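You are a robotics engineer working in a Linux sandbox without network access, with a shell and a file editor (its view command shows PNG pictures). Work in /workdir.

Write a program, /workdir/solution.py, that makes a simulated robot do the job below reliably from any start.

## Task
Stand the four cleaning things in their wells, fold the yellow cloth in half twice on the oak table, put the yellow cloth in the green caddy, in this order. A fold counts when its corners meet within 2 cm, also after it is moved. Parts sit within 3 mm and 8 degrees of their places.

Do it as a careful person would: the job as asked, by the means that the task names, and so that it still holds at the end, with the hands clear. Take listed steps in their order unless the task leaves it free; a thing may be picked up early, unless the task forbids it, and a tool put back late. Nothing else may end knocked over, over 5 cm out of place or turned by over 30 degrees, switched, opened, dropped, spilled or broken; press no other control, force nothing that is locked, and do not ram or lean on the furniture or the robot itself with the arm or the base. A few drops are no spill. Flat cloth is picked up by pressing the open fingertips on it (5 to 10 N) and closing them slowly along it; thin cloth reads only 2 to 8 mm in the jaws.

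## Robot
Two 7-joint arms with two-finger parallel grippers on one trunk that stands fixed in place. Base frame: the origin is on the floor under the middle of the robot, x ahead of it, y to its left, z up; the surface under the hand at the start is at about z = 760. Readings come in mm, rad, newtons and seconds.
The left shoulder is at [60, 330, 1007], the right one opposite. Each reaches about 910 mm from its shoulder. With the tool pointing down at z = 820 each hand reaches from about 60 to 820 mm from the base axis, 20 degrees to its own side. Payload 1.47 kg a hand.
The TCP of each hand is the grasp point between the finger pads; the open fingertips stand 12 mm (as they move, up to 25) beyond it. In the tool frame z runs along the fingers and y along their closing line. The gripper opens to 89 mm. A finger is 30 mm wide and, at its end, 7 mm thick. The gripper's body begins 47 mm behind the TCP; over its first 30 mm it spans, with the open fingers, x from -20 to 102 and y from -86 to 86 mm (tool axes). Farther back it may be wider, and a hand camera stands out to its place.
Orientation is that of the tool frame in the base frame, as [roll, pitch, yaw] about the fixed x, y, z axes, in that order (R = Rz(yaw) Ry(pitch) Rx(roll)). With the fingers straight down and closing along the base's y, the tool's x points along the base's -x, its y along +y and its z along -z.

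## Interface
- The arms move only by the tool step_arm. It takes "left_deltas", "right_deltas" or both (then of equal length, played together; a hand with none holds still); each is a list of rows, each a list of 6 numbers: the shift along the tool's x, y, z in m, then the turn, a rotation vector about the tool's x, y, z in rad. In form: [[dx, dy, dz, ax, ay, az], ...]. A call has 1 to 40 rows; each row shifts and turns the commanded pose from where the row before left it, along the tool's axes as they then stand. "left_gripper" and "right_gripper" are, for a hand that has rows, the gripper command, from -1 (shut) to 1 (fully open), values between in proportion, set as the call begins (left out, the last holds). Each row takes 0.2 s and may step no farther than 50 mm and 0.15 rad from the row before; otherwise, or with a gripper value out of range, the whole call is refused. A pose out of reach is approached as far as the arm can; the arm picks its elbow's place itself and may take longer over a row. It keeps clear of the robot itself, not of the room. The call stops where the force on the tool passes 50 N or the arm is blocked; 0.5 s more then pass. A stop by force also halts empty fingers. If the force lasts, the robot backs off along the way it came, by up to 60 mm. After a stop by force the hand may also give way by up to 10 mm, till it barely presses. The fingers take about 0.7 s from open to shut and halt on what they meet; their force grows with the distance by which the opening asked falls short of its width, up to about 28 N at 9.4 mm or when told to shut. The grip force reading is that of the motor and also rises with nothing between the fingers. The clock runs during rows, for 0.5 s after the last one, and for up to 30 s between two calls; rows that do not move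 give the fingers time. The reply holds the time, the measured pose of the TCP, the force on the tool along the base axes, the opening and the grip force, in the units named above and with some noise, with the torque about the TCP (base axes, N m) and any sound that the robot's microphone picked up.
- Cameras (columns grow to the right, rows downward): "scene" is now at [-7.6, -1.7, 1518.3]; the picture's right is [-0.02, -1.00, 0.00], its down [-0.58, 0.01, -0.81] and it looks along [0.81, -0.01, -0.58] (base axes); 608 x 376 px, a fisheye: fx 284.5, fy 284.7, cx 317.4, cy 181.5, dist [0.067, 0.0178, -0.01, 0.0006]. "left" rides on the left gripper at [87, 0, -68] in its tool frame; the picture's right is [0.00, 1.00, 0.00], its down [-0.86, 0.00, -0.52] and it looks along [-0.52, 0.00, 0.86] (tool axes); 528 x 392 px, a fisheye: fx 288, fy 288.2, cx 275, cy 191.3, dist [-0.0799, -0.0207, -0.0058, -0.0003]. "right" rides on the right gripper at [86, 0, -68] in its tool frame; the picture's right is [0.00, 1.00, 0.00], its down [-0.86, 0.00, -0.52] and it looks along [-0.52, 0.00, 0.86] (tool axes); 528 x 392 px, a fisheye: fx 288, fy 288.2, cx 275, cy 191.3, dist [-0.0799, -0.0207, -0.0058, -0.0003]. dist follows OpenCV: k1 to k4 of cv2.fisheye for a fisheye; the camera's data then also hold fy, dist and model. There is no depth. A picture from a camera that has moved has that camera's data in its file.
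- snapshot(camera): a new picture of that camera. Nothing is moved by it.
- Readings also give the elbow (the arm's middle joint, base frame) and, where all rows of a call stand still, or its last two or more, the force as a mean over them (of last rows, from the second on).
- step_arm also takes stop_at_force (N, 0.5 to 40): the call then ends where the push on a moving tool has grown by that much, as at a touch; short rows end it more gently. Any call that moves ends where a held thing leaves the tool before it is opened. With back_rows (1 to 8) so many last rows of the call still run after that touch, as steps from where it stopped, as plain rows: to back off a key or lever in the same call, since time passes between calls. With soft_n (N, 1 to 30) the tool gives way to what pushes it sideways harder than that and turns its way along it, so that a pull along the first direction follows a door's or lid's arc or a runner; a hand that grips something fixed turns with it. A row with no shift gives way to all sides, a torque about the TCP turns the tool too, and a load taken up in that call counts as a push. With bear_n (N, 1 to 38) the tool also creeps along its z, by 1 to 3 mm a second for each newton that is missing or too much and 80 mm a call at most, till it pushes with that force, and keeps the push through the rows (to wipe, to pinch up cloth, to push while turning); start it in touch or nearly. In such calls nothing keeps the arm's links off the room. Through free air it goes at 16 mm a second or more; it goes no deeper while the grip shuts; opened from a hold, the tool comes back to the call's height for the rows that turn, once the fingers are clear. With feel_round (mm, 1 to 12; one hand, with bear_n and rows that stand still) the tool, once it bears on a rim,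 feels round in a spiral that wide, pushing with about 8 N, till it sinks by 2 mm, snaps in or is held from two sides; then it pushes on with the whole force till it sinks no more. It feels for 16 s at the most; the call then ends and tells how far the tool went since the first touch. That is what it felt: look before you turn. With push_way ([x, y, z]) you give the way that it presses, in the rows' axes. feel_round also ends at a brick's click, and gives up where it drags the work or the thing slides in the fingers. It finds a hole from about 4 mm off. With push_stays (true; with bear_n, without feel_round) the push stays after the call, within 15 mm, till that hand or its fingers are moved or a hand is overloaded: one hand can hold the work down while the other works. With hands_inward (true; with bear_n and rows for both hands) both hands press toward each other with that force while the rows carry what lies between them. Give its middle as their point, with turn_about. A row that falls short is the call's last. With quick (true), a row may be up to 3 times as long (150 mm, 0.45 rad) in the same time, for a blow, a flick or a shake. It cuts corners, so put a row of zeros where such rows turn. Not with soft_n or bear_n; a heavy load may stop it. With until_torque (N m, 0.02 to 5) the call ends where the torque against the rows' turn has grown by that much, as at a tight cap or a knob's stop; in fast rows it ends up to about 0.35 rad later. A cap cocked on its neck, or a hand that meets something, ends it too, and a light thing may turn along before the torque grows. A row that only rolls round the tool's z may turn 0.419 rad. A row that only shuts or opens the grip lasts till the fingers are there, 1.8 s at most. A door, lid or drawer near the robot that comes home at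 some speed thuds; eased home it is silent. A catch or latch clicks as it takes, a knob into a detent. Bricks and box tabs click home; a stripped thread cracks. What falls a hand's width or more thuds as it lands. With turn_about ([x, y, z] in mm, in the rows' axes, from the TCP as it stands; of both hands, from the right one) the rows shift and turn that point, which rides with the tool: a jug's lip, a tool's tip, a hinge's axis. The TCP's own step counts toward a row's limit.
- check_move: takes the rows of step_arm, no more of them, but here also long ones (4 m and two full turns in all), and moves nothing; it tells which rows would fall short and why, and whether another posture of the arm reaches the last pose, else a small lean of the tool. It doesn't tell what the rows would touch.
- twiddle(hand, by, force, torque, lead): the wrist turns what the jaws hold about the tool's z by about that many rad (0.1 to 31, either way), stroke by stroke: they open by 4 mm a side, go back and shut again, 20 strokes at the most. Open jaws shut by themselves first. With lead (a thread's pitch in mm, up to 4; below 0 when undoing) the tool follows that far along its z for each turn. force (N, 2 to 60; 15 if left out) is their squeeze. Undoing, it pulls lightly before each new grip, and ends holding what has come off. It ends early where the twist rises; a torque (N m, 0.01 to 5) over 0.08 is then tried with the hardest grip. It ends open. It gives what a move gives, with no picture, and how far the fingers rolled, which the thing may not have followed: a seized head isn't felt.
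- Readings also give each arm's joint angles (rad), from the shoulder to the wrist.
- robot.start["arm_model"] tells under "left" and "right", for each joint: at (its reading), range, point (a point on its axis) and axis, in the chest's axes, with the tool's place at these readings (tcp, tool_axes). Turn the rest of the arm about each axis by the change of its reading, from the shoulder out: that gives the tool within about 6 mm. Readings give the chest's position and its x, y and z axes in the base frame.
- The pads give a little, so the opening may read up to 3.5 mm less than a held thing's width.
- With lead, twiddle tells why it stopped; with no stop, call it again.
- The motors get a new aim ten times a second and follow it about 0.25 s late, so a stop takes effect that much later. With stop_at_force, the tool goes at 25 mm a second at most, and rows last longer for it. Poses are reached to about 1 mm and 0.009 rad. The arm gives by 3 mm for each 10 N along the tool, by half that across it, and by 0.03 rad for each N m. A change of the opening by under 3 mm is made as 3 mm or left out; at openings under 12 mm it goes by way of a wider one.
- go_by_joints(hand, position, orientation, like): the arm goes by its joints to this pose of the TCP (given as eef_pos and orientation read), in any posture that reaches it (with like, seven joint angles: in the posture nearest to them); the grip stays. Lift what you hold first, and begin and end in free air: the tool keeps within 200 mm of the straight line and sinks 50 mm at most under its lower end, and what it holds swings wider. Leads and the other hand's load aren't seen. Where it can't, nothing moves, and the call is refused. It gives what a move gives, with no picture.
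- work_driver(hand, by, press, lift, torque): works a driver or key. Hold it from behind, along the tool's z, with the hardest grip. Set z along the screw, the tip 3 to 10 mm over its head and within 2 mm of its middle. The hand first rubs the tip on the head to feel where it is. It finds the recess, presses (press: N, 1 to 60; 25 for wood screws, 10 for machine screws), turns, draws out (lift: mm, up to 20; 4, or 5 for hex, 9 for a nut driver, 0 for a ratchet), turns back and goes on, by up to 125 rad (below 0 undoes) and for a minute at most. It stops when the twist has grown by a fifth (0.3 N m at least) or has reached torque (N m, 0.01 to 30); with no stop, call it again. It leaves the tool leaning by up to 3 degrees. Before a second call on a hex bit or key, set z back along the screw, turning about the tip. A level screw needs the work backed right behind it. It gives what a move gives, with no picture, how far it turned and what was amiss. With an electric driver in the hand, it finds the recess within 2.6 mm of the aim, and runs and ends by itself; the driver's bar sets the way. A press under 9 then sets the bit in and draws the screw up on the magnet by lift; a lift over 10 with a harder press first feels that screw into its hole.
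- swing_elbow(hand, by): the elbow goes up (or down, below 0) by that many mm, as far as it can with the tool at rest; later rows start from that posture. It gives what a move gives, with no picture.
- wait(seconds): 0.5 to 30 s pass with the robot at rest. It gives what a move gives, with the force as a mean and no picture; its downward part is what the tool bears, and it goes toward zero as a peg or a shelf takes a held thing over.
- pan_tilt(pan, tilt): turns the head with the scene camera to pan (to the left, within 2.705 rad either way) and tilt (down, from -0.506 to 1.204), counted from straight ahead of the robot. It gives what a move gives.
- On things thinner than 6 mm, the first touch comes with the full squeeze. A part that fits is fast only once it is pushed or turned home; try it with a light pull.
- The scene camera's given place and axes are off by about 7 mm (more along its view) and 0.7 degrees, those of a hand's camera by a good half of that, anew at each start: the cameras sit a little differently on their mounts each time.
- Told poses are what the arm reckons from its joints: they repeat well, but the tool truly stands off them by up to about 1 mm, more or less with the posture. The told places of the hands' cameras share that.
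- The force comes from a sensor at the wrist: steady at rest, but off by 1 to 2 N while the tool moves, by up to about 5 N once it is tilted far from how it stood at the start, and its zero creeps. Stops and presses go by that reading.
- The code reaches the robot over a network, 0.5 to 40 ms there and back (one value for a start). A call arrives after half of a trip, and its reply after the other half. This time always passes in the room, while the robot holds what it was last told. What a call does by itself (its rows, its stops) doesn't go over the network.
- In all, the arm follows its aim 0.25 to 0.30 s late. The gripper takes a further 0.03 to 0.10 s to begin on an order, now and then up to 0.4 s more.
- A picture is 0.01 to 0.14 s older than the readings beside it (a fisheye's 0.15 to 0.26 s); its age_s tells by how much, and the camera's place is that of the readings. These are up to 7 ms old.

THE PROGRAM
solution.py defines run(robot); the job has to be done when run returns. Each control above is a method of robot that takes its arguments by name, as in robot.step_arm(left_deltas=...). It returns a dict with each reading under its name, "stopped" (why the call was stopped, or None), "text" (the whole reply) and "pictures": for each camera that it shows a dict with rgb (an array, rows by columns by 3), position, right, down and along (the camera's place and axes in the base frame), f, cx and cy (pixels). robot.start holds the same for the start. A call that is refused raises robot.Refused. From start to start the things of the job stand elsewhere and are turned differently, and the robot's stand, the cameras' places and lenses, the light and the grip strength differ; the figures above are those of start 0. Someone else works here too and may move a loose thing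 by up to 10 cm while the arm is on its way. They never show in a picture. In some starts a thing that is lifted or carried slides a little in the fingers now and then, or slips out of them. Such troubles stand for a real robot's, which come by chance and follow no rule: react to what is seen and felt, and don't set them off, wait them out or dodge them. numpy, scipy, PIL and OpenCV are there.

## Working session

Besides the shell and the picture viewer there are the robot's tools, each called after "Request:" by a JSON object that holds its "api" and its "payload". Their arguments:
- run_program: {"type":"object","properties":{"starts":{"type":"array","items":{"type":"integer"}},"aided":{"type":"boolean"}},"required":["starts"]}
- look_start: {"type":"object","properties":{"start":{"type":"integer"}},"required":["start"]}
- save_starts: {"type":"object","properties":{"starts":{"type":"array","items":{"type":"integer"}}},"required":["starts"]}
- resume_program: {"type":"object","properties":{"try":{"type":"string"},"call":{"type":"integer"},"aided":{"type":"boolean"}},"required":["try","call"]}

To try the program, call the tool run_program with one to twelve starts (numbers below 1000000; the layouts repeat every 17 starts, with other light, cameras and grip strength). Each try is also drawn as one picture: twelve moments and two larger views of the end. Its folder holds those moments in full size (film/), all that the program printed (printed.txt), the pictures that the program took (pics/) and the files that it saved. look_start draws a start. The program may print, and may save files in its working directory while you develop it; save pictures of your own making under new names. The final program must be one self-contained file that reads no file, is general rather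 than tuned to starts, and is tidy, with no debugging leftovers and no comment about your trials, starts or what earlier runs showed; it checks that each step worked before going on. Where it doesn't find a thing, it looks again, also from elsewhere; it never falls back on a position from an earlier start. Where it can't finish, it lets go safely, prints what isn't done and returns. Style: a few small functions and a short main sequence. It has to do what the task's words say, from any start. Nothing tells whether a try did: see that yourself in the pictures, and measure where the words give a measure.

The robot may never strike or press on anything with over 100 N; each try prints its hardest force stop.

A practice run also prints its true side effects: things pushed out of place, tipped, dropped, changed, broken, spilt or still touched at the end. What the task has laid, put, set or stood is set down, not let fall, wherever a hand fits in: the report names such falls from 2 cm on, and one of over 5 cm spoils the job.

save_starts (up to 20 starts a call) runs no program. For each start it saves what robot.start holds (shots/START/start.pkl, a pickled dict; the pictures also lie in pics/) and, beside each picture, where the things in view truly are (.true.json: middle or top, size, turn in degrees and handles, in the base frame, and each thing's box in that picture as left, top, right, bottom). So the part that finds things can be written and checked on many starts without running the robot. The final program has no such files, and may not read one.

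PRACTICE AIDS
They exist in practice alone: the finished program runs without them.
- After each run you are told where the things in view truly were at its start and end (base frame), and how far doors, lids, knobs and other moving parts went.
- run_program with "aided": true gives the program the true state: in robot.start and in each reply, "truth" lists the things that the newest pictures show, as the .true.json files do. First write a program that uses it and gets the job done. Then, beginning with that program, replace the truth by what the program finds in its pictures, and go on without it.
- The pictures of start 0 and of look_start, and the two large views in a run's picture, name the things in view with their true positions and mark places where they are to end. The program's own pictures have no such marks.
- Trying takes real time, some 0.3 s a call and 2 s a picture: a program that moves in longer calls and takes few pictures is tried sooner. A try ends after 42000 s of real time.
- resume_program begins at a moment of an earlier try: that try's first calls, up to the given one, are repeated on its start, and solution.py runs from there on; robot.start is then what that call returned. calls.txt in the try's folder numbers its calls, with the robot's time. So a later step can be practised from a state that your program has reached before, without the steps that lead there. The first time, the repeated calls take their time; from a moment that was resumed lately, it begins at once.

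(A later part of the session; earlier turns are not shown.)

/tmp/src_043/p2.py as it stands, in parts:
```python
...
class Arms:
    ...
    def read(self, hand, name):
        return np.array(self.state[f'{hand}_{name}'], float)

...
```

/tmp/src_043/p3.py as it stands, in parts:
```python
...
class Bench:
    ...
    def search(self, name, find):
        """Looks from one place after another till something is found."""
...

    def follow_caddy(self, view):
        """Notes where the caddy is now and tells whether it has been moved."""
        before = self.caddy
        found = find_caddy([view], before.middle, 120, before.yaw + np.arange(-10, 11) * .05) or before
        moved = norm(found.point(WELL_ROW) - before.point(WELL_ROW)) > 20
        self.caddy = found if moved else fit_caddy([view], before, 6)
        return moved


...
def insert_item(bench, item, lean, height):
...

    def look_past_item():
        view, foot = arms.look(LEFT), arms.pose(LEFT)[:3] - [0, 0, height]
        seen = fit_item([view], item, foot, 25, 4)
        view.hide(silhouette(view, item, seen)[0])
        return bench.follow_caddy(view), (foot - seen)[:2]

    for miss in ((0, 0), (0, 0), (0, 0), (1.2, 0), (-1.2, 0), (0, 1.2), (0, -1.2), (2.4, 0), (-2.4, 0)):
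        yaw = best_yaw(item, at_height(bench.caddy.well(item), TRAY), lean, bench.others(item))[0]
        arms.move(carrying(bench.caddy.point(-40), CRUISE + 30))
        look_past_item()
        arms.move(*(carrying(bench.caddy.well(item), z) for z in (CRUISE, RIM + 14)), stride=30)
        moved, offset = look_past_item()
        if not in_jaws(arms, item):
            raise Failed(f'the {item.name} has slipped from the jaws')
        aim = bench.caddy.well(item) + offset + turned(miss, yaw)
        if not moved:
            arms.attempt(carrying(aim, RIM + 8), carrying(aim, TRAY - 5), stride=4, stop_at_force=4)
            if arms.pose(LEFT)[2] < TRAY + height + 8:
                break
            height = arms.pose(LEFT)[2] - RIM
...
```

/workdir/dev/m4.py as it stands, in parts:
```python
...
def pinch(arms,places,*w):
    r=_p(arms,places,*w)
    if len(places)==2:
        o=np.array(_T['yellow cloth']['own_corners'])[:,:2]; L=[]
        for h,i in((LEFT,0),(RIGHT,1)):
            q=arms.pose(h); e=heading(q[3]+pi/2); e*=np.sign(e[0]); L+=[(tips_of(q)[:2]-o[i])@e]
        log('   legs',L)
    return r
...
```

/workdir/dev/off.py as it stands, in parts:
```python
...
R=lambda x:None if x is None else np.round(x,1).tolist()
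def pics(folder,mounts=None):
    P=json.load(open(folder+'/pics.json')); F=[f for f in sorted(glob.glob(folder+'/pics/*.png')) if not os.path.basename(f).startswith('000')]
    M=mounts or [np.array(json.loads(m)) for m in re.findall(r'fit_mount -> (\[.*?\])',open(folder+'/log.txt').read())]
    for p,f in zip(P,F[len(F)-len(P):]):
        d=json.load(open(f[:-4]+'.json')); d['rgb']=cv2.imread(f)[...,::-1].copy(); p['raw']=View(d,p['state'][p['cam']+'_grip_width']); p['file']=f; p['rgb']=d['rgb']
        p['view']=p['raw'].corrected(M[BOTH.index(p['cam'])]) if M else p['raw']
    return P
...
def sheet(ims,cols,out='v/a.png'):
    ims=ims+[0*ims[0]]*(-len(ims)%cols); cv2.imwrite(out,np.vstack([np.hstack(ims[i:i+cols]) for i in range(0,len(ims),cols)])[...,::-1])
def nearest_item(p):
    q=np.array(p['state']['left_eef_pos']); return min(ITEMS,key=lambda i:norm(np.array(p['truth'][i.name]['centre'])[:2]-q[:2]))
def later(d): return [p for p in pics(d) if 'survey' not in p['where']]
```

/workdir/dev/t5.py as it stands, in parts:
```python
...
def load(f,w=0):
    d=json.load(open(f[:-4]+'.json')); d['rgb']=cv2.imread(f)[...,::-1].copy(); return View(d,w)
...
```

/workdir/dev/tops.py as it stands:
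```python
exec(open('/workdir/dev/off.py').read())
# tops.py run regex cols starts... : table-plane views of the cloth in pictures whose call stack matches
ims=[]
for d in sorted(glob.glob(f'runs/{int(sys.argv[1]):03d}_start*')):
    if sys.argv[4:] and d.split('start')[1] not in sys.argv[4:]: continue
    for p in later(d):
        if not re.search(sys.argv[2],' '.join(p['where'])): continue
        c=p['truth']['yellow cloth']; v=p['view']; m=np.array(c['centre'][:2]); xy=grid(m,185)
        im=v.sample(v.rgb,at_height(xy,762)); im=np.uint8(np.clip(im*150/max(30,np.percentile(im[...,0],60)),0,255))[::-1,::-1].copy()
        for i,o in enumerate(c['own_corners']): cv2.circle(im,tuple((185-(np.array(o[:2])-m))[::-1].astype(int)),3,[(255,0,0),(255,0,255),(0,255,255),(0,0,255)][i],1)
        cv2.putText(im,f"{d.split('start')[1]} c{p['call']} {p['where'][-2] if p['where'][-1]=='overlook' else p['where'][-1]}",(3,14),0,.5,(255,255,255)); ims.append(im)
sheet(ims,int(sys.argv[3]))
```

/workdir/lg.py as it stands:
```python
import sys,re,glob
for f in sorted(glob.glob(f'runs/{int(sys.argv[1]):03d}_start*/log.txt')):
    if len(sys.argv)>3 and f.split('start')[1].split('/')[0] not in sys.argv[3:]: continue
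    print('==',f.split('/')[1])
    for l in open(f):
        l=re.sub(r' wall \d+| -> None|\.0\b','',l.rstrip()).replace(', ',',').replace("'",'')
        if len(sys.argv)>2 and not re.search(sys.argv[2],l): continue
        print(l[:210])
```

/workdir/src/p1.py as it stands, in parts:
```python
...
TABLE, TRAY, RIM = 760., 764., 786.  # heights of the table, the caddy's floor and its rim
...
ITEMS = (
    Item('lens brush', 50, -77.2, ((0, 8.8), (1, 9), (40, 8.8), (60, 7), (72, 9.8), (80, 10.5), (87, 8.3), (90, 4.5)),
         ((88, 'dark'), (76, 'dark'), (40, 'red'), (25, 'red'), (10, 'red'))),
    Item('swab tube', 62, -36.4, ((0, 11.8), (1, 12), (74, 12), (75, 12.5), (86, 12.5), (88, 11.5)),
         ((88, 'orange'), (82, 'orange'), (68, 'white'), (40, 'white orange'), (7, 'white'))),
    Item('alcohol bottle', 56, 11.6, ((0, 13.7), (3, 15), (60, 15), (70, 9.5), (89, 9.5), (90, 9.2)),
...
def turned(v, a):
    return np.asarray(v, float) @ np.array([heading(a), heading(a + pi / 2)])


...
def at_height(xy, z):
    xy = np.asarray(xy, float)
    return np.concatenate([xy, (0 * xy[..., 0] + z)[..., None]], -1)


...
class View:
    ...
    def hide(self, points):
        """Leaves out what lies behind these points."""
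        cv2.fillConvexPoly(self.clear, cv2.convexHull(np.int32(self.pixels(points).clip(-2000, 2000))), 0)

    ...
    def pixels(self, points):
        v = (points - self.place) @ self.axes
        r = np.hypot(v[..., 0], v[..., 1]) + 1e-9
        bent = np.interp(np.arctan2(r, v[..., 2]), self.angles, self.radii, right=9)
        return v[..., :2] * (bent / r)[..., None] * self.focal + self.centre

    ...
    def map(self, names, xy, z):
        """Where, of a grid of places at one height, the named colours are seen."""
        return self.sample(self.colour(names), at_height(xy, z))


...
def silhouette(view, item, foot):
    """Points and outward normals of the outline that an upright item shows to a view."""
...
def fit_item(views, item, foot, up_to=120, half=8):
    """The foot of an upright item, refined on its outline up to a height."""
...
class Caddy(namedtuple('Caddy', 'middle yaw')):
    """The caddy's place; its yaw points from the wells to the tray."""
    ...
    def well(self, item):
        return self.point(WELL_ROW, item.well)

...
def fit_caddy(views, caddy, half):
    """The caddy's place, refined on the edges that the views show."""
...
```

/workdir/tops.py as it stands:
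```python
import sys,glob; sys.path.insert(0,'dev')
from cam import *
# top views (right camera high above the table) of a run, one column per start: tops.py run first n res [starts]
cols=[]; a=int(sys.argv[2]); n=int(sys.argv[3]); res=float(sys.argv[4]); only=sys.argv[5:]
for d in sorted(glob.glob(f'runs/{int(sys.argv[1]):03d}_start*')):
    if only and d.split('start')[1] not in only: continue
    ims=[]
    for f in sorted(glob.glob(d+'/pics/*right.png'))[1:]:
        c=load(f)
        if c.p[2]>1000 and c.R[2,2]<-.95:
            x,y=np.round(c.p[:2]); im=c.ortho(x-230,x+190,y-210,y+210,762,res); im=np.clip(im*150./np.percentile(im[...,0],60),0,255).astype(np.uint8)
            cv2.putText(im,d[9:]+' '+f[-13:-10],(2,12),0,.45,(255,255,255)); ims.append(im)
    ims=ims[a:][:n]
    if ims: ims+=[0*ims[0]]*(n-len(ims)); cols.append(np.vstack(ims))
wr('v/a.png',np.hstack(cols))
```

View /workdir/v/a.png

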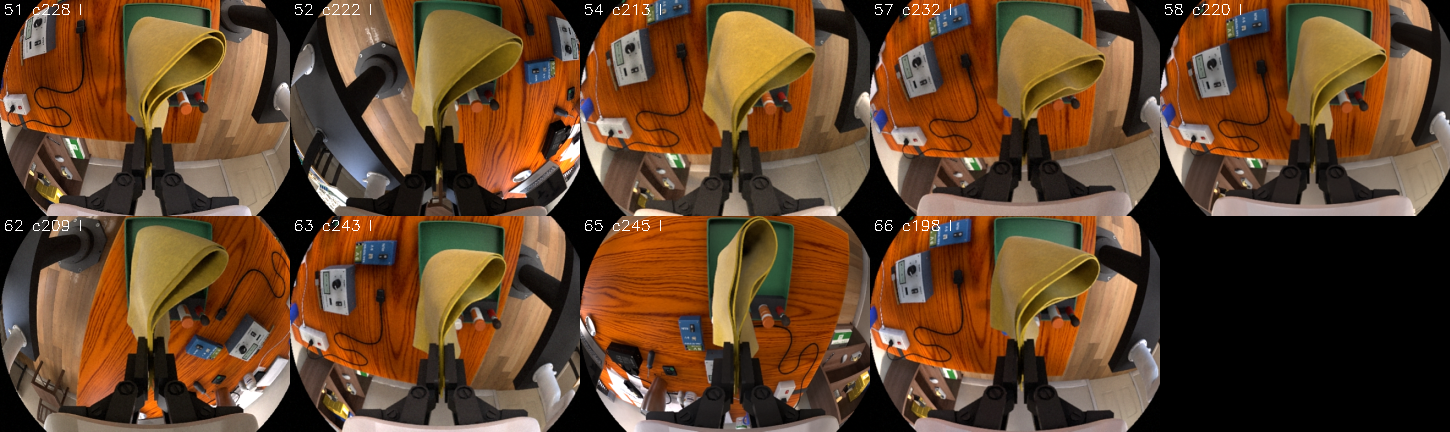

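```bash
cd /workdir && cat > dev/t22.py <<'E'
exec(open('/workdir/dev/off.py').read())
# moves by someone
for d in sorted(glob.glob('runs/043_*')+glob.glob('runs/034_*')+glob.glob('runs/029_*')):
    P=json.load(open(d+'/pics.json')); out=[]
    for n in [i.name for i in ITEMS]+['green caddy','yellow cloth']:
        last=None
        for p in P:
            t=p['truth'].get(n)
            if not t: continue
            c=np.array(t['centre'])
            if n=='yellow cloth' and 'take_corner' in p['where']: break
            if last is not None and n in [i.name for i in ITEMS] and c[2]>last[2]+3: break
            if last is not None and norm(c-last)>15: out.append(f"{n} c{p['call']} {p['where'][-1]} {R(c-last)}")
            last=c
    print(d[5:],out)
E
python dev/t22.py | cut -c1-250
```

```text
029_start37 []
029_start40 []
029_start43 []
029_start44 []
029_start46 []
029_start47 []
029_start49 []
029_start50 []
034_start36 ['yellow cloth c113 overlook [-25.0, 105.0, -5.0]']
034_start38 ['yellow cloth c111 overlook [-64.0, 145.0, -3.0]']
034_start39 []
034_start41 ['yellow cloth c117 overlook [-74.0, 122.0, -3.0]']
034_start42 ['yellow cloth c115 overlook [-112.0, 16.0, -5.0]']
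034_start43 ['yellow cloth c137 overlook [-75.0, 25.0, -4.0]']
034_start45 []
034_start46 ['yellow cloth c112 overlook [-79.0, 43.0, -4.0]']
034_start48 ['yellow cloth c119 overlook [-89.0, 75.0, -2.0]']
034_start50 ['yellow cloth c110 overlook [-54.0, 29.0, -4.0]']
043_start51 ['yellow cloth c109 overlook [-80.0, 68.0, -3.0]']
043_start52 ['yellow cloth c111 overlook [-103.0, -4.0, -6.0]']
043_start54 ['yellow cloth c101 overlook [-34.0, 133.0, -5.0]']
043_start57 []
043_start58 ['yellow cloth c101 overlook [-74.0, 123.0, -4.0]']
043_start60 ['yellow cloth c114 overlook [-79.0, 28.0, -5.0]']
043_start61 []
043_start62 []
043_start63 ['yellow cloth c135 overlook [-84.0, 46.0, -3.0]']
043_start64 ['yellow cloth c105 overlook [-130.0, 109.0, -2.0]']
043_start65 ['yellow cloth c126 overlook [-87.0, 73.0, -2.0]']
043_start66 []
```

```bash
cd /workdir && cat > dev/t23.py <<'E'
exec(open('/workdir/dev/off.py').read())
from multiprocessing import Pool
cv2.setNumThreads(1)
def one(d):
    out=[]; A=[p for p in pics(d) if 'look_past_item' in p['where']]
    for hi,lo in zip(A[::2],A[1::2]):
        t=lo['truth']['green caddy']; c=Caddy(np.array(t['centre'][:2]),np.radians(t['yaw'])); it=nearest_item(lo); E=[]
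        others={o:np.array(lo['truth'][o.name]['centre']) for o in ITEMS if o!=it}
        inw=[o for o,x in others.items() if norm(x[:2]-c.well(o))<5]
        V={}
        for nm,p in(('hi',hi),('lo',lo)):
            v=p['view']; q=np.array(p['state']['left_eef_pos']); cz=p['truth'][it.name]['centre'][2]-it.profile[-1][0]/2; foot=np.r_[q[:2],cz]
            seen=fit_item([v],it,foot,25,4); v.hide(silhouette(v,it,seen)[0]); V[nm]=v
            w=copy.copy(v); w.clear=v.clear.copy()
            for o in inw: w.hide(silhouette(w,o,at_height(c.well(o),TRAY))[0])
            V[nm+'h']=w
        off=seen[:2]-np.array(lo['truth'][it.name]['centre'][:2])
        c0=Caddy(c.middle+[1,-1],c.yaw+.005)
        h=fit_caddy([V['hi']],c0,6); hh=fit_caddy([V['hih']],c0,6)
        for f in (h,hh,fit_caddy([V['lo']],h,6),fit_caddy([V['loh']],hh,6),fit_caddy([V['lo']],h,2),fit_caddy([V['loh']],hh,2)):
            E.append(turned(f.well(it)-c.well(it)-off,-c.yaw))
        out.append((d[5:],lo['call'],it.name,off,np.array(E)))
    return out
with Pool(2) as P: O=sum(P.map(one,sorted(glob.glob('runs/043_*')+glob.glob('runs/034_*'))),[])
import pickle; pickle.dump(O,open('/tmp/t23.pkl','wb'))
for it in ITEMS:
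    E=np.array([o[4] for o in O if o[2]==it.name]); N=norm(E,axis=2)
    print(it.name,len(E),'median',R(np.median(N,0)),'p90',R(np.percentile(N,90,0)),'max',R(N.max(0)))
for o in O:
    if norm(o[4],axis=1)[2:].max()>2.5: print(*o[:3],R(o[3]),R(o[4]))
E
time python dev/t23.py
```

```text
lens brush 45 median [1.4, 1.4, 1.2, 1.2, 1.2, 1.2] p90 [2.3, 2.3, 2.1, 2.1, 2.1, 2.1] max [5.8, 5.8, 6.5, 6.5, 6.5, 6.5]
swab tube 28 median [0.7, 0.7, 0.7, 0.7, 0.7, 0.7] p90 [1.4, 1.4, 1.4, 1.4, 1.4, 1.4] max [1.6, 1.9, 1.7, 1.7, 1.7, 1.7]
alcohol bottle 22 median [0.9, 0.9, 0.9, 0.9, 0.9, 0.9] p90 [1.9, 1.8, 1.8, 1.8, 1.8, 1.8] max [2.3, 2.5, 2.4, 2.4, 2.4, 2.4]
screen spray 25 median [1.3, 1.2, 1.2, 1.2, 0.9, 0.9] p90 [1.9, 1.9, 2.5, 3.1, 1.8, 1.7] max [3.0, 3.8, 7.2, 6.7, 2.5, 2.5]
034_start45 82 lens brush [-1.1, -0.8] [[1.1, -2.3], [1.0, -2.3], [1.8, -2.0], [1.9, -2.0], [1.8, -2.0], [1.9, -2.0]]
034_start50 90 screen spray [4.4, -0.9] [[1.3, -2.7], [3.6, 1.3], [1.4, -2.1], [1.5, -3.1], [1.4, -2.1], [1.3, 1.1]]
043_start51 90 screen spray [0.3, -0.8] [[1.8, 1.6], [2.0, 1.7], [1.8, 1.8], [1.7, 1.8], [1.8, 1.8], [1.7, 1.8]]
043_start65 90 screen spray [-0.6, -0.4] [[-0.5, 0.7], [-0.2, 0.9], [0.4, -6.9], [0.2, -6.7], [-0.0, 0.3], [-0.0, 0.3]]
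043_start65 98 screen spray [-0.9, -0.7] [[-1.0, 0.4], [-0.8, 0.8], [-0.4, -7.2], [-0.6, -5.8], [-0.1, -0.2], [-0.1, 0.0]]
043_start66 37 lens brush [4.7, -3.8] [[-3.0, -5.0], [-3.0, -5.0], [-1.4, -6.3], [-1.4, -6.3], [-1.4, -6.3], [-1.4, -6.3]]
real	1m40.782s
user	3m3.419s
sys	0m1.320s
```

```bash
cd /workdir && ls shots | head -30 | tr '\n' ' '; ls shots/0 pics | head; cat > dev/t24.py <<'E'
exec(open('/workdir/dev/off.py').read())
from collections import defaultdict
L=defaultdict(list)
for d in sorted(glob.glob('runs/043_*')+glob.glob('runs/034_*')+glob.glob('runs/029_*')+glob.glob('runs/032_*')+glob.glob('runs/033_*')):
    P=json.load(open(d+'/pics.json')); s=int(d.split('start')[1]); t=P[7]['truth']
    L[s%17].append((d[5:],np.array([t[n]['centre'][:2] if n in t else [np.nan]*2 for n in [i.name for i in ITEMS]+['green caddy','yellow cloth']])))
for l in sorted(L):
    T={}
    for f in glob.glob(f'shots/{l}/*.true.json')+glob.glob(f'shots/{l}/pics/*.true.json'):
        j=json.load(open(f)); j=j if isinstance(j,list) else j.get('things',j)
        for x in j:
            if 'centre' in x: T[x['name']]=x['centre'][:2]
    base=np.array([T.get(n,[np.nan]*2) for n in [i.name for i in ITEMS]+['green caddy','yellow cloth']])
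    for d,x in L[l]: print(l,d,np.round(norm(x-base,axis=1)).tolist())
E
python dev/t24.py
```

```text
0 1 10 11 12 13 14 15 16 2 3 4 5 6 7 8 9 pics:

shots/0:
pics
start.pkl
0 043_start51 [0.0, 0.0, 0.0, 0.0, 0.0, 0.0]
1 032_start35 [0.0, 0.0, 0.0, 0.0, 0.0, 0.0]
1 033_start35 [0.0, 0.0, 0.0, 0.0, 0.0, 0.0]
1 043_start52 [0.0, 0.0, 0.0, 0.0, 0.0, 0.0]
2 034_start36 [0.0, 0.0, 0.0, 0.0, 0.0, 0.0]
3 029_start37 [0.0, 0.0, 0.0, 0.0, 0.0, 0.0]
3 032_start37 [0.0, 0.0, 0.0, 0.0, 0.0, 0.0]
3 033_start37 [0.0, 0.0, 0.0, 0.0, 0.0, 0.0]
3 043_start54 [0.0, 0.0, 0.0, 0.0, 0.0, 0.0]
4 034_start38 [0.0, 0.0, 0.0, 0.0, 0.0, 0.0]
5 032_start39 [0.0, 0.0, 1.0, 0.0, 0.0, 0.0]
5 033_start39 [0.0, 0.0, 1.0, 0.0, 0.0, 0.0]
5 034_start39 [0.0, 0.0, 1.0, 0.0, 0.0, 0.0]
6 029_start40 [0.0, 0.0, 0.0, 0.0, 0.0, 0.0]
6 032_start40 [0.0, 0.0, 0.0, 0.0, 0.0, 0.0]
6 043_start57 [0.0, 0.0, 0.0, 0.0, 0.0, 0.0]
7 032_start41 [0.0, 0.0, 0.0, 0.0, 0.0, 0.0]
7 033_start41 [0.0, 0.0, 0.0, 0.0, 0.0, 0.0]
7 034_start41 [0.0, 0.0, 0.0, 0.0, 0.0, 0.0]
7 043_start58 [0.0, 0.0, 0.0, 0.0, 0.0, 0.0]
8 032_start42 [0.0, 0.0, 0.0, 0.0, 0.0, 0.0]
8 034_start42 [0.0, 0.0, 0.0, 0.0, 0.0, 0.0]
9 029_start43 [0.0, 0.0, 0.0, 0.0, 0.0, 0.0]
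9 032_start43 [0.0, 0.0, 0.0, 0.0, 0.0, 0.0]
9 033_start43 [0.0, 0.0, 0.0, 0.0, 0.0, 0.0]
9 034_start43 [0.0, 0.0, 0.0, 0.0, 0.0, 0.0]
9 043_start60 [1.0, 0.0, 0.0, 0.0, 0.0, 0.0]
10 029_start44 [0.0, 0.0, 0.0, 0.0, 0.0, 0.0]
10 033_start44 [0.0, 0.0, 0.0, 0.0, 0.0, 0.0]
10 043_start61 [0.0, 0.0, 0.0, 0.0, 0.0, 0.0]
11 032_start45 [0.0, 0.0, 0.0, 0.0, 0.0, 0.0]
11 033_start45 [0.0, 0.0, 0.0, 0.0, 0.0, 0.0]
11 034_start45 [0.0, 0.0, 0.0, 0.0, 0.0, 0.0]
11 043_start62 [0.0, 0.0, 0.0, 0.0, 0.0, 0.0]
12 029_start46 [0.0, 0.0, 1.0, 0.0, 0.0, 0.0]
12 032_start46 [0.0, 0.0, 1.0, 0.0, 0.0, 0.0]
12 033_start46 [0.0, 0.0, 1.0, 0.0, 0.0, 0.0]
12 034_start46 [0.0, 0.0, 1.0, 0.0, 0.0, 0.0]
12 043_start63 [0.0, 0.0, 0.0, 0.0, 0.0, 0.0]
13 029_start47 [0.0, 0.0, 0.0, 0.0, 0.0, 0.0]
13 033_start47 [0.0, 0.0, 0.0, 0.0, 0.0, 0.0]
13 043_start64 [0.0, 0.0, 0.0, 0.0, 0.0, 0.0]
14 032_start48 [0.0, 0.0, 0.0, 0.0, 0.0, 0.0]
14 033_start48 [0.0, 0.0, 0.0, 0.0, 0.0, 0.0]
14 034_start48 [0.0, 0.0, 0.0, 0.0, 0.0, 0.0]
14 043_start65 [0.0, 0.0, 0.0, 0.0, 0.0, 0.0]
15 029_start49 [0.0, 0.0, 0.0, 0.0, 0.0, 0.0]
15 033_start49 [0.0, 0.0, 0.0, 0.0, 0.0, 0.0]
15 043_start66 [0.0, 0.0, 1.0, 0.0, 0.0, 0.0]
16 029_start50 [0.0, 0.0, 0.0, 0.0, 0.0, 0.0]
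16 033_start50 [0.0, 0.0, 0.0, 0.0, 0.0, 0.0]
16 034_start50 [0.0, 0.0, 0.0, 0.0, 0.0, 0.0]
```

```bash
cd /workdir && python - <<'E'
s=open('src/p3.py').read()
s=s.replace("def follow_caddy(self, view):","def follow_caddy(self, view, doubt=6):").replace("fit_caddy([view], before, 6)","fit_caddy([view], before, doubt)")
s=s.replace("def look_past_item():","def look_past_item(doubt):").replace("return bench.follow_caddy(view), (foot","return bench.follow_caddy(view, doubt), (foot")
s=s.replace("        look_past_item()\n","        look_past_item(6)\n").replace("offset = look_past_item()","offset = look_past_item(2)")
open('src/p3.py','w').write(s)
E
python lg.py 43 'fetch|covered|pinch|legs|spread|fold|square|scoop|draw|slide|shut|XX' 60 | tail -n +6 | cut -c1-200; python dev/tops.py 43 'overlook' 4 60
```

```text
slide T [[515,-130,761],[513,-219,761],[596,-335,761],[614,-111,761]] gaps [101,143,89,225] max 225 0.29 c 111 t 166.7
fetch_heap -> . T [[515,-130,761],[513,-219,761],[596,-335,761],[614,-111,761]] gaps [101,143,89,225] max 225 0.29 c 117 t 171.9
covered_edge -> [-0.78,-0.63] c 117 t 171.9
slide T [[515,-130,761],[513,-219,761],[596,-336,761],[646,-84,761]] gaps [139,143,89,257] max 257 0.35 c 121 t 178.5
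covered_edge c 124 t 181.7
covered_edge c 124 t 181.7
covered_edge c 124 t 181.7
pinch -> True T [[516,-128,761],[513,-219,761],[596,-336,761],[630,-92,761]] gaps [120,143,91,246] max 246 0.34 w 3.6 0 c 136 t 201.7
pinch -> True T [[515,-129,761],[512,-219,761],[590,-319,761],[628,-101,768]] gaps [117,127,90,221] max 221 0.32 w 3.6 2.3 c 144 t 217.4
draw_taut -> 267.5 T [[515,-84,811],[488,-321,802],[499,-363,1030],[502,-82,1030]] gaps [219,232,239,281] max 355 0.1 w 3.6 2.3 c 150 t 224.9
spread T [[442,-79,761],[424,-341,762],[658,-359,761],[713,-81,761]] gaps [271,235,263,283] max 389 0.85 c 158 t 240
pinch -> True T [[474,-81,761],[456,-345,762],[653,-357,761],[687,-74,761]] gaps [213,197,265,285] max 356 0.72 w 5.6 3.3 c 167 t 260.3
   legs [121.2,117.2]
pinch_middles -> True T [[474,-81,761],[456,-345,762],[653,-357,761],[687,-74,761]] gaps [213,197,265,285] max 356 0.72 c 171 t 262.4
draw_taut -> 253.5 T [[581,-71,808],[601,-353,802],[603,-352,806],[660,-73,842]] gaps [86,5,283,287] max 289 0.12 w 3.6 3.3 c 173 t 265.3
fold_once T [[567,-60,773],[592,-347,761],[593,-352,762],[578,-68,763]] gaps [17,5,288,284] max 293 0.46 c 179 t 275.5
check_fold -> [[524.2,-209.2],0.07,[147.4,299.4]] c 182 t 279.7
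slide T [[405,-107,763],[697,-109,761],[702,-108,762],[413,-101,761]] gaps [10,5,292,289] max 297 0.46 c 186 t 289.1
slide T [[412,-106,770],[702,-107,761],[708,-106,762],[422,-99,765]] gaps [13,6,290,286] max 296 0.47 c 193 t 300.6
square_up -> [413.2,-103.2] T [[412,-106,770],[702,-107,761],[708,-106,762],[422,-99,765]] gaps [13,6,290,286] max 296 0.47 c 196 t 304.9
   shut 2.3 28
slide T [[441,-105,769],[730,-106,761],[735,-105,762],[450,-100,765]] gaps [11,5,289,285] max 294 0.46 c 211 t 334.7
slide T [[404,-103,752],[693,-106,761],[699,-105,762],[410,-99,762]] gaps [12,6,289,289] max 295 0.46 c 218 t 346.6
square_up -> [414.1,-96.4] T [[404,-103,751],[693,-106,761],[699,-105,762],[410,-99,762]] gaps [13,6,289,289] max 295 0.46 c 221 t 350.9
   shut 2.3 27.8
slide T [[431,-101,766],[721,-105,761],[727,-104,762],[437,-101,766]] gaps [6,6,290,290] max 296 0.46 c 235 t 380.3
slide T [[411,-100,765],[701,-105,761],[707,-104,762],[416,-100,765]] gaps [5,6,290,291] max 296 0.46 c 243 t 393.2
square_up -> [414.8,-97.7] T [[411,-100,765],[701,-105,761],[707,-104,762],[416,-100,765]] gaps [5,6,290,291] max 296 0.46 c 246 t 397.4
   shut 2 27.9
slide T [[440,-100,767],[729,-104,761],[734,-103,762],[448,-98,764]] gaps [9,5,289,286] max 294 0.47 c 261 t 426.4
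XX scoop Failed(its layers cannot be gripped) line [993] l[470.2,130,1000] F[-0.1,-0.2,0] w49.5 r[590.1,-165.1,845.3] F[-0.2,0.5,0.2] w75.6 T [[440,-100,767],[729,-104,761],[734,-103,762],[448,-98,764
XX fold_again Failed(its layers cannot be gripped) line [1000,993] l[470.2,130,1000] F[-0.1,-0.2,0] w49.5 r[590.1,-165.1,845.3] F[-0.2,0.5,0.2] w75.6 T [[440,-100,767],[729,-104,761],[734,-103,762],[4
```

View /workdir/v/a.png

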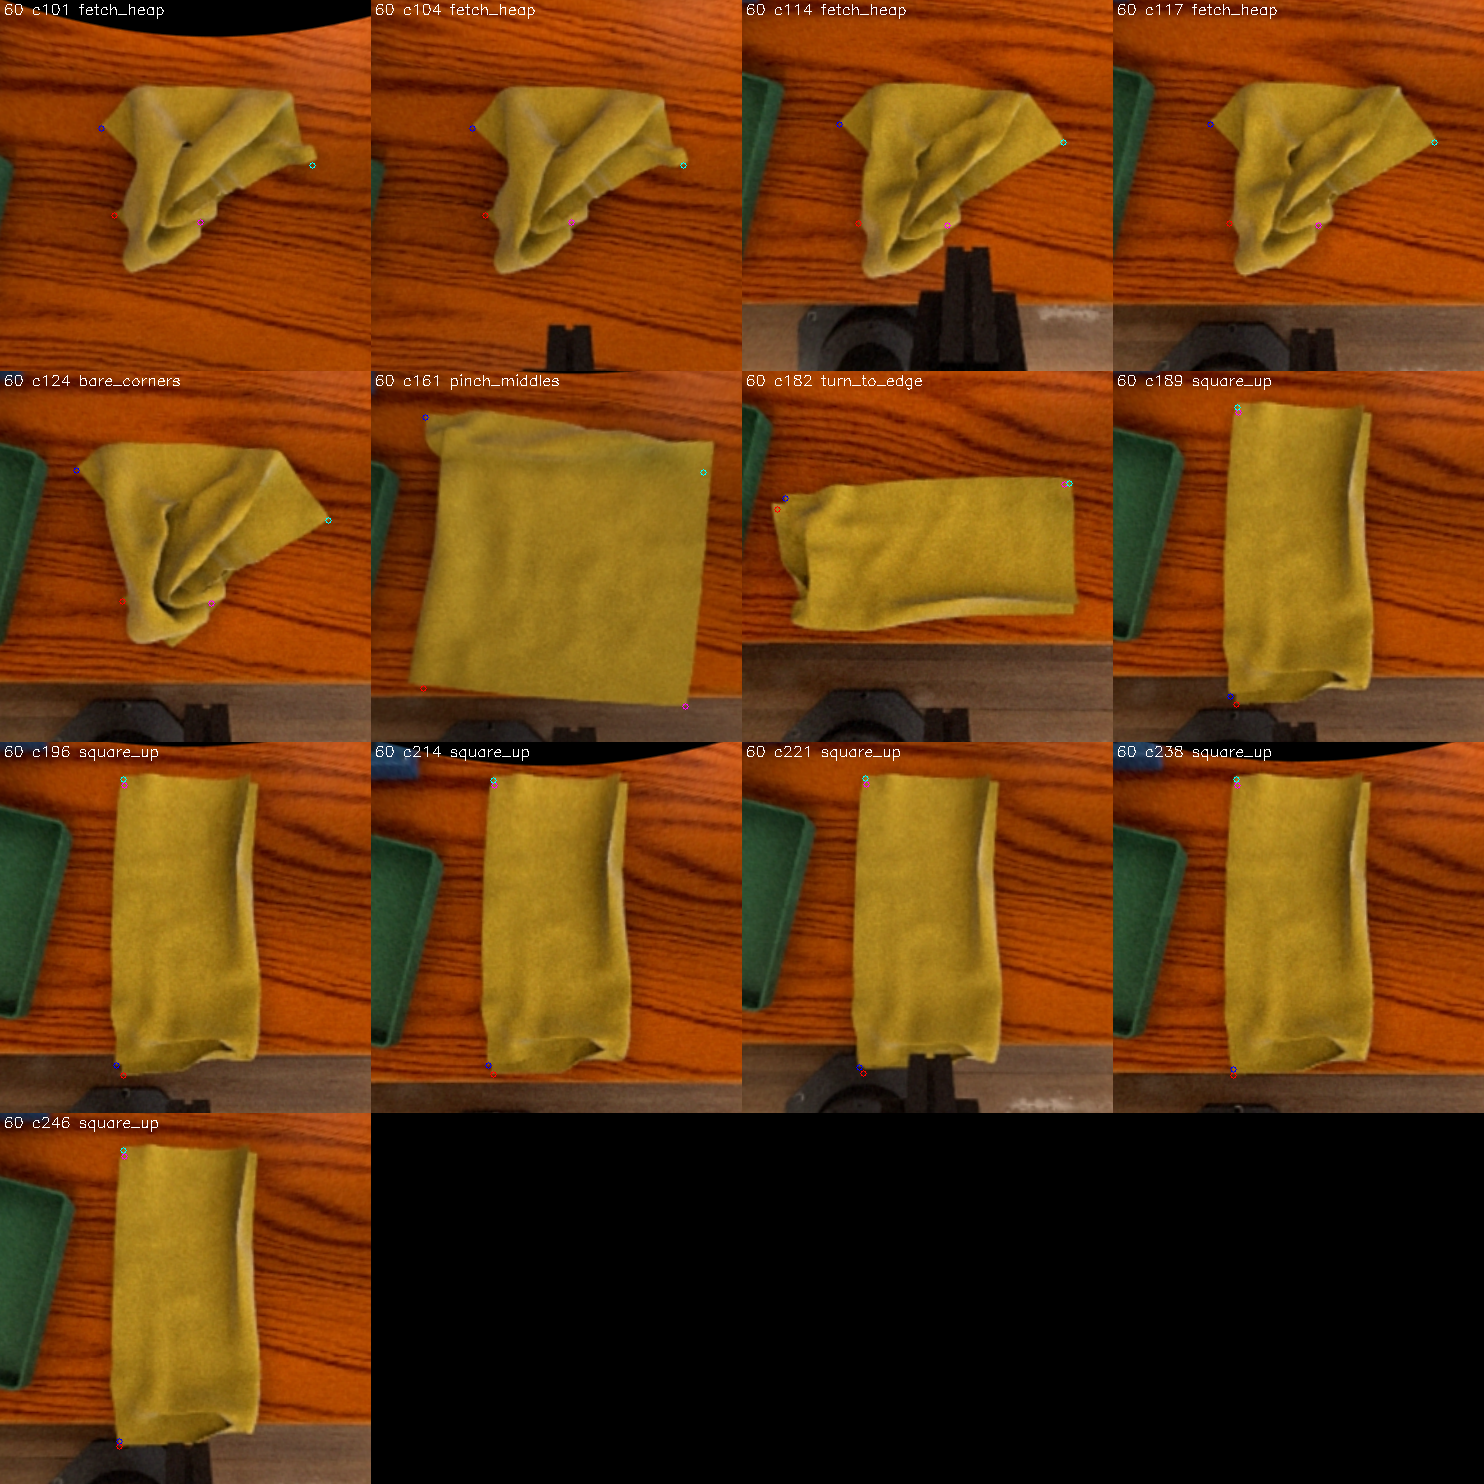

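```bash
cd /workdir && cat > dev/t25.py <<'E'
exec(open('/workdir/dev/off.py').read())
ims=[]
for d,rx in (('runs/043_start60','take_corner$|pinch_middles'),('runs/034_start43','take_corner$|pinch_middles|turn_to_edge')):
    k=0
    for p in later(d):
        w=[x for x in p['where']]
        if not(re.search(rx,w[-1]) or re.search(rx,w[-2]) and w[-1] in('overlook','leg')): continue
        if p['cam']=='right' and w[-1]!='overlook': continue
        im=np.uint8(np.clip(p['rgb']*(150/max(30,np.percentile(p['rgb'][...,0],70))),0,255)).copy()
        for i,o in enumerate(p['truth']['yellow cloth']['own_corners']): cv2.circle(im,tuple(p['view'].pixels(np.array(o,float)).astype(int).tolist()),3,[(255,0,0),(255,0,255),(0,255,255),(0,0,255)][i],1)
        cv2.putText(im,f"{d[5:]} c{p['call']} {w[-1]}",(3,14),0,.5,(255,255,255)); ims.append(im); k+=1
        if k>=6: break
sheet(ims,3)
E
python dev/t25.py; python lg.py 34 'fetch|covered|pinch|legs|spread|fold|draw' 43 | cut -c1-170
```

```text
== 034_start43
fetch_heap -> [.,{left: [617.4,-115.2],right: [603.4,-333.2]}] T [[518,-134,761],[519,-224,761],[605,-336,761],[615,-113,761]] gaps [99,141,90,223] max 223 0.28 c 140 t 2
pinch -> True T [[518,-134,761],[519,-224,761],[605,-337,761],[604,-120,761]] gaps [87,142,90,217] max 221 0.28 w 2.5 0 c 151 t 230.6
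pinch -> True T [[519,-135,761],[519,-224,761],[595,-322,761],[601,-134,761]] gaps [82,124,89,188] max 202 0.29 w 2.5 2.5 c 160 t 243.5
draw_taut -> 267.5 T [[502,-69,821],[484,-310,807],[498,-366,1029],[500,-84,1022]] gaps [202,229,242,282] max 363 0.12 w 2.5 2.5 c 166 t 250.3
spread T [[453,-43,761],[430,-332,762],[655,-363,761],[701,-82,761]] gaps [251,227,290,285] max 378 0.87 c 174 t 263.9
pinch -> False T [[469,-49,761],[461,-343,762],[635,-369,761],[722,-96,761]] gaps [257,176,294,287] max 360 0.81 w 30.4 3.6 c 184 t 283.9
   legs [131.3,115.2]
pinch_middles -> False T [[469,-49,761],[461,-343,762],[635,-369,761],[722,-96,761]] gaps [257,176,294,287] max 360 0.81 c 184 t 283.9
pinch -> True T [[486,-50,761],[471,-343,762],[656,-362,761],[697,-74,762]] gaps [212,186,293,291] max 355 0.74 w 4 4 c 203 t 323.5
   legs [119,116.5]
pinch_middles -> True T [[486,-50,761],[471,-343,762],[656,-362,761],[697,-74,762]] gaps [212,186,293,291] max 355 0.74 c 207 t 325.6
draw_taut -> 281.5 T [[598,-80,800],[597,-370,802],[597,-379,805],[609,-86,807]] gaps [14,9,290,293] max 299 0.07 w 4 4 c 213 t 331.6
fold_once T [[596,-80,761],[592,-373,761],[597,-382,761],[594,-86,763]] gaps [7,10,293,296] max 302 0.47 c 219 t 340.8
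check_fold -> [[531.8,-229.6],-0.01,[140.5,303.1]] c 222 t 345
fold_again T [[610,-94,765],[611,-103,761],[619,-97,762],[612,-96,764]] gaps [3,10,10,7] max 10 0.25 c 243 t 384.7
check_fold -> [[543,-161.8],-0.01,[155.1,140.7]] c 251 t 393.8
check_fold -> [[565,82.7],-0.37,[143.1,151.3]] c 275 t 438.8
```

View /workdir/v/a.png

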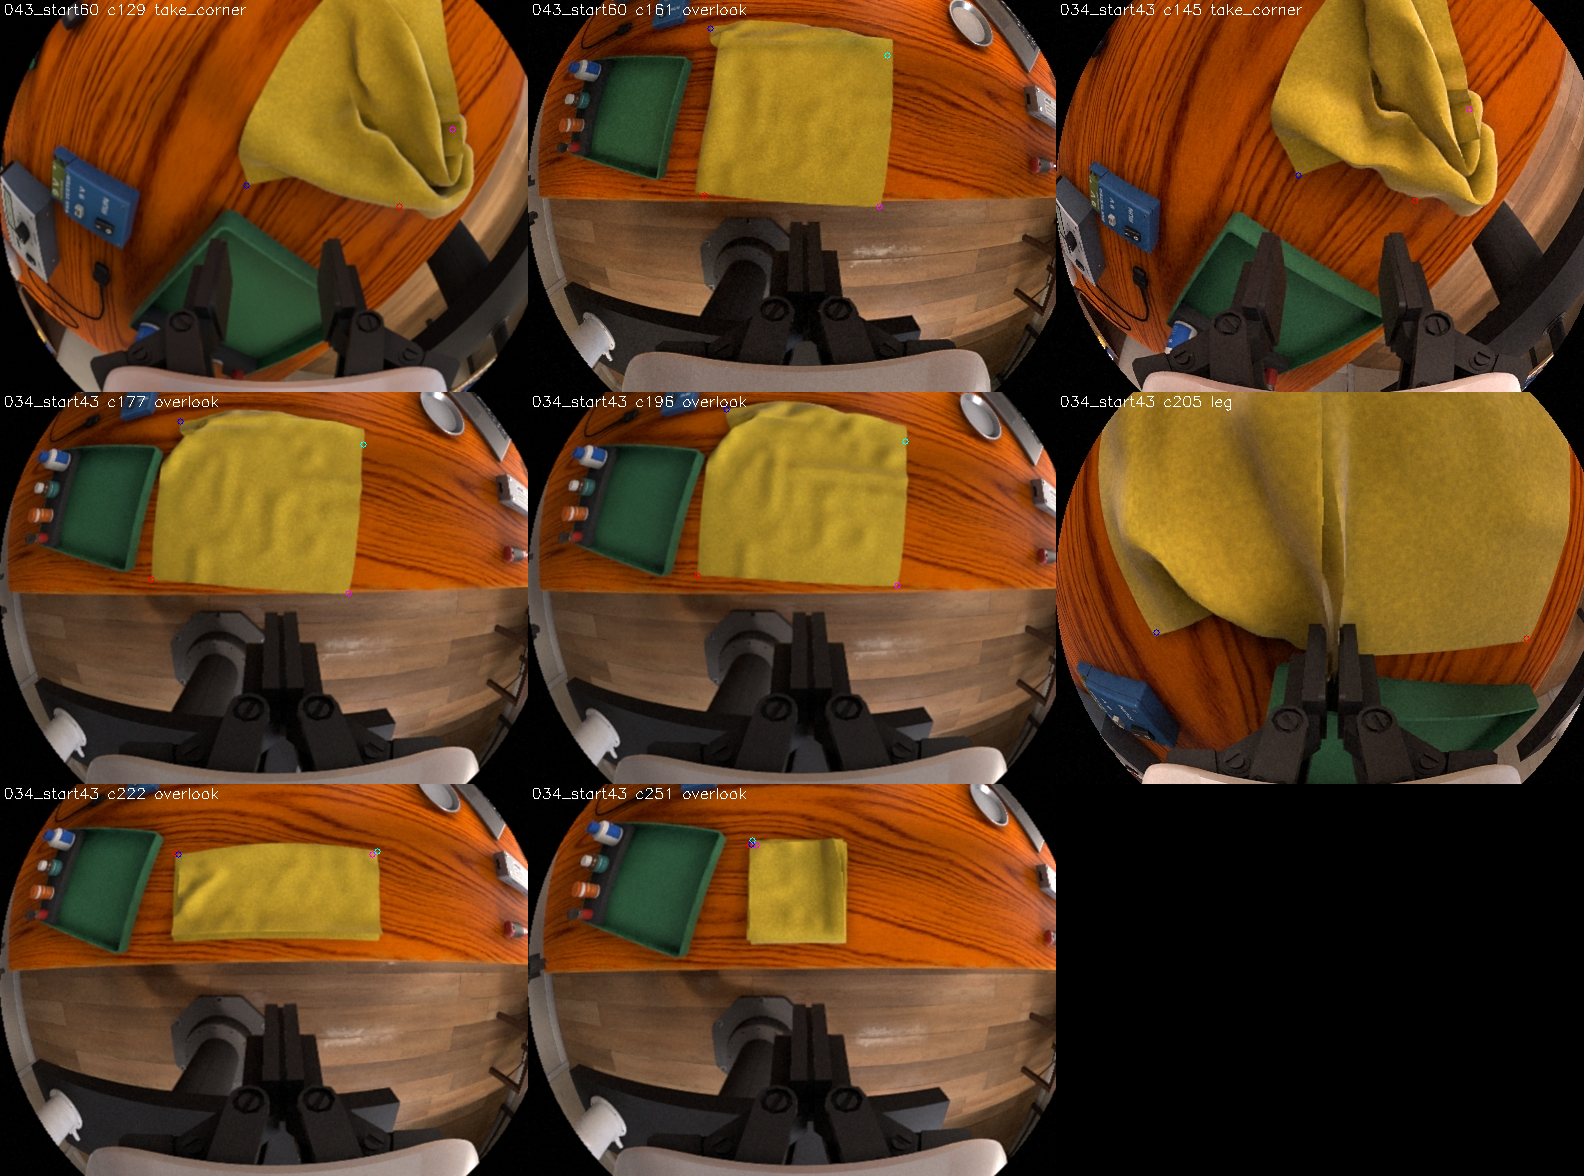

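```bash
cd /workdir && python lg.py 43 'covered|pinch|legs|spread|fold|square|scoop|draw|slide|shut|XX' 64 | tail -n +6 | cut -c1-170; python dev/tops.py 43 'pinch_middles overlook|turn_to_edge|square_up|fold_again$' 5 64
```

```text
slide T [[487,-144,762],[424,-192,761],[426,-334,761],[574,-175,761]] gaps [92,142,79,217] max 217 0.28 c 102 t 153.2
covered_edge c 108 t 158.7
covered_edge c 108 t 158.7
covered_edge c 108 t 158.7
covered_edge c 108 t 158.7
pinch -> True T [[487,-143,762],[424,-192,761],[426,-334,761],[556,-169,761]] gaps [74,142,80,210] max 210 0.27 w 2.9 0 c 119 t 179.4
pinch -> True T [[488,-144,762],[424,-192,761],[428,-317,761],[544,-173,768]] gaps [63,125,80,185] max 185 0.27 w 2.9 2.5 c 128 t 195.6
draw_taut -> 281.5 T [[452,-146,793],[434,-403,799],[447,-432,1029],[450,-141,1030]] gaps [237,232,258,291] max 371 0.07 w 2.9 2.5 c 136 t 206.4
spread T [[372,-137,761],[372,-428,762],[617,-427,761],[666,-152,761]] gaps [294,245,291,279] max 403 0.96 c 144 t 219.6
pinch -> True T [[400,-140,761],[411,-433,762],[630,-436,761],[635,-146,761]] gaps [235,219,293,290] max 375 0.79 w 4.4 3.6 c 152 t 237.1
   legs [118.9,111.8]
pinch_middles -> True T [[401,-140,761],[411,-433,762],[630,-436,761],[635,-146,761]] gaps [234,219,293,290] max 374 0.79 c 156 t 239.2
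draw_taut -> 274.5 T [[551,-138,800],[537,-424,805],[560,-432,807],[555,-147,803]] gaps [10,24,286,285] max 294 0.1 w 4.4 3.6 c 161 t 244.7
fold_once T [[546,-139,761],[532,-434,761],[543,-436,761],[549,-145,764]] gaps [7,11,295,291] max 297 0.48 c 167 t 253.7
check_fold -> [[480.1,-289.7],-0.02,[145.2,301.2]] c 170 t 257.9
slide T [[360,-161,759],[654,-172,761],[656,-162,761],[365,-158,762]] gaps [7,10,294,291] max 296 0.47 c 174 t 267.5
square_up -> [364.1,-159.1] T [[360,-161,759],[654,-172,761],[656,-162,761],[365,-158,762]] gaps [7,10,294,291] max 296 0.47 c 177 t 271.7
   shut 2.9 28.1
scoop -> [387.6,-211.1,25.5] T [[362,-169,772],[654,-172,761],[656,-162,761],[368,-163,772]] gaps [8,10,292,288] max 294 0.46 w 2.9 0 c 183 t 286.5
fold_again T [[568,-147,767],[571,-162,761],[573,-151,761],[568,-143,763]] gaps [6,11,16,10] max 19 0.25 c 191 t 300.6
check_fold -> [[503.5,-220.4],0.04,[150.7,153]] c 199 t 309.4
slide T [[369,-155,766],[383,-153,761],[373,-151,757],[365,-156,761]] gaps [6,11,15,10] max 18 0.26 c 204 t 319.2
square_up -> [365,-155.1] T [[369,-155,766],[383,-153,761],[373,-151,757],[365,-156,761]] gaps [6,11,15,10] max 18 0.26 c 207 t 323.5
   shut 3.6 28.2
slide T [[400,-155,766],[412,-152,761],[400,-149,761],[395,-155,761]] gaps [7,12,13,8] max 17 0.27 c 222 t 355
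slide T [[360,-155,763],[373,-152,759],[363,-149,753],[357,-155,755]] gaps [9,12,14,9] max 17 0.26 c 229 t 367.6
slide T [[366,-154,765],[378,-151,761],[367,-148,756],[361,-154,759]] gaps [8,12,13,9] max 17 0.25 c 239 t 380.8
square_up -> [361.1,-153.6] T [[366,-154,765],[378,-151,761],[367,-148,756],[361,-154,759]] gaps [8,12,13,9] max 17 0.25 c 242 t 385.8
   shut 4 27.3
slide T [[397,-152,766],[407,-148,761],[395,-145,761],[391,-152,761]] gaps [8,12,12,8] max 16 0.26 c 258 t 418.7
slide T [[371,-150,766],[381,-147,761],[370,-144,757],[365,-150,760]] gaps [8,12,12,8] max 16 0.26 c 266 t 431.6
square_up -> [369.4,-145.3] T [[371,-150,766],[381,-147,761],[370,-144,757],[365,-150,760]] gaps [8,12,12,8] max 16 0.26 c 269 t 435.8
   shut 3.6 28
slide T [[399,-151,766],[409,-147,761],[396,-144,761],[393,-151,762]] gaps [7,13,12,8] max 17 0.26 c 285 t 467.8
XX scoop Failed(its layers cannot be gripped) line [993] l[469.9,130.1,1000] F[-0.4,0.3,-0.2] w50.4 r[466.3,-220.1,847.9] F[0.4,-0.3,-0.5] w75.6 T [[399,-151,766],[409,-1
XX put_in_caddy Failed(its layers cannot be gripped) line [1041,993] l[469.9,130.1,1000] F[-0.4,0.3,-0.2] w50.4 r[466.3,-220.1,847.9] F[0.4,-0.3,-0.5] w75.6 T [[399,-151,
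```

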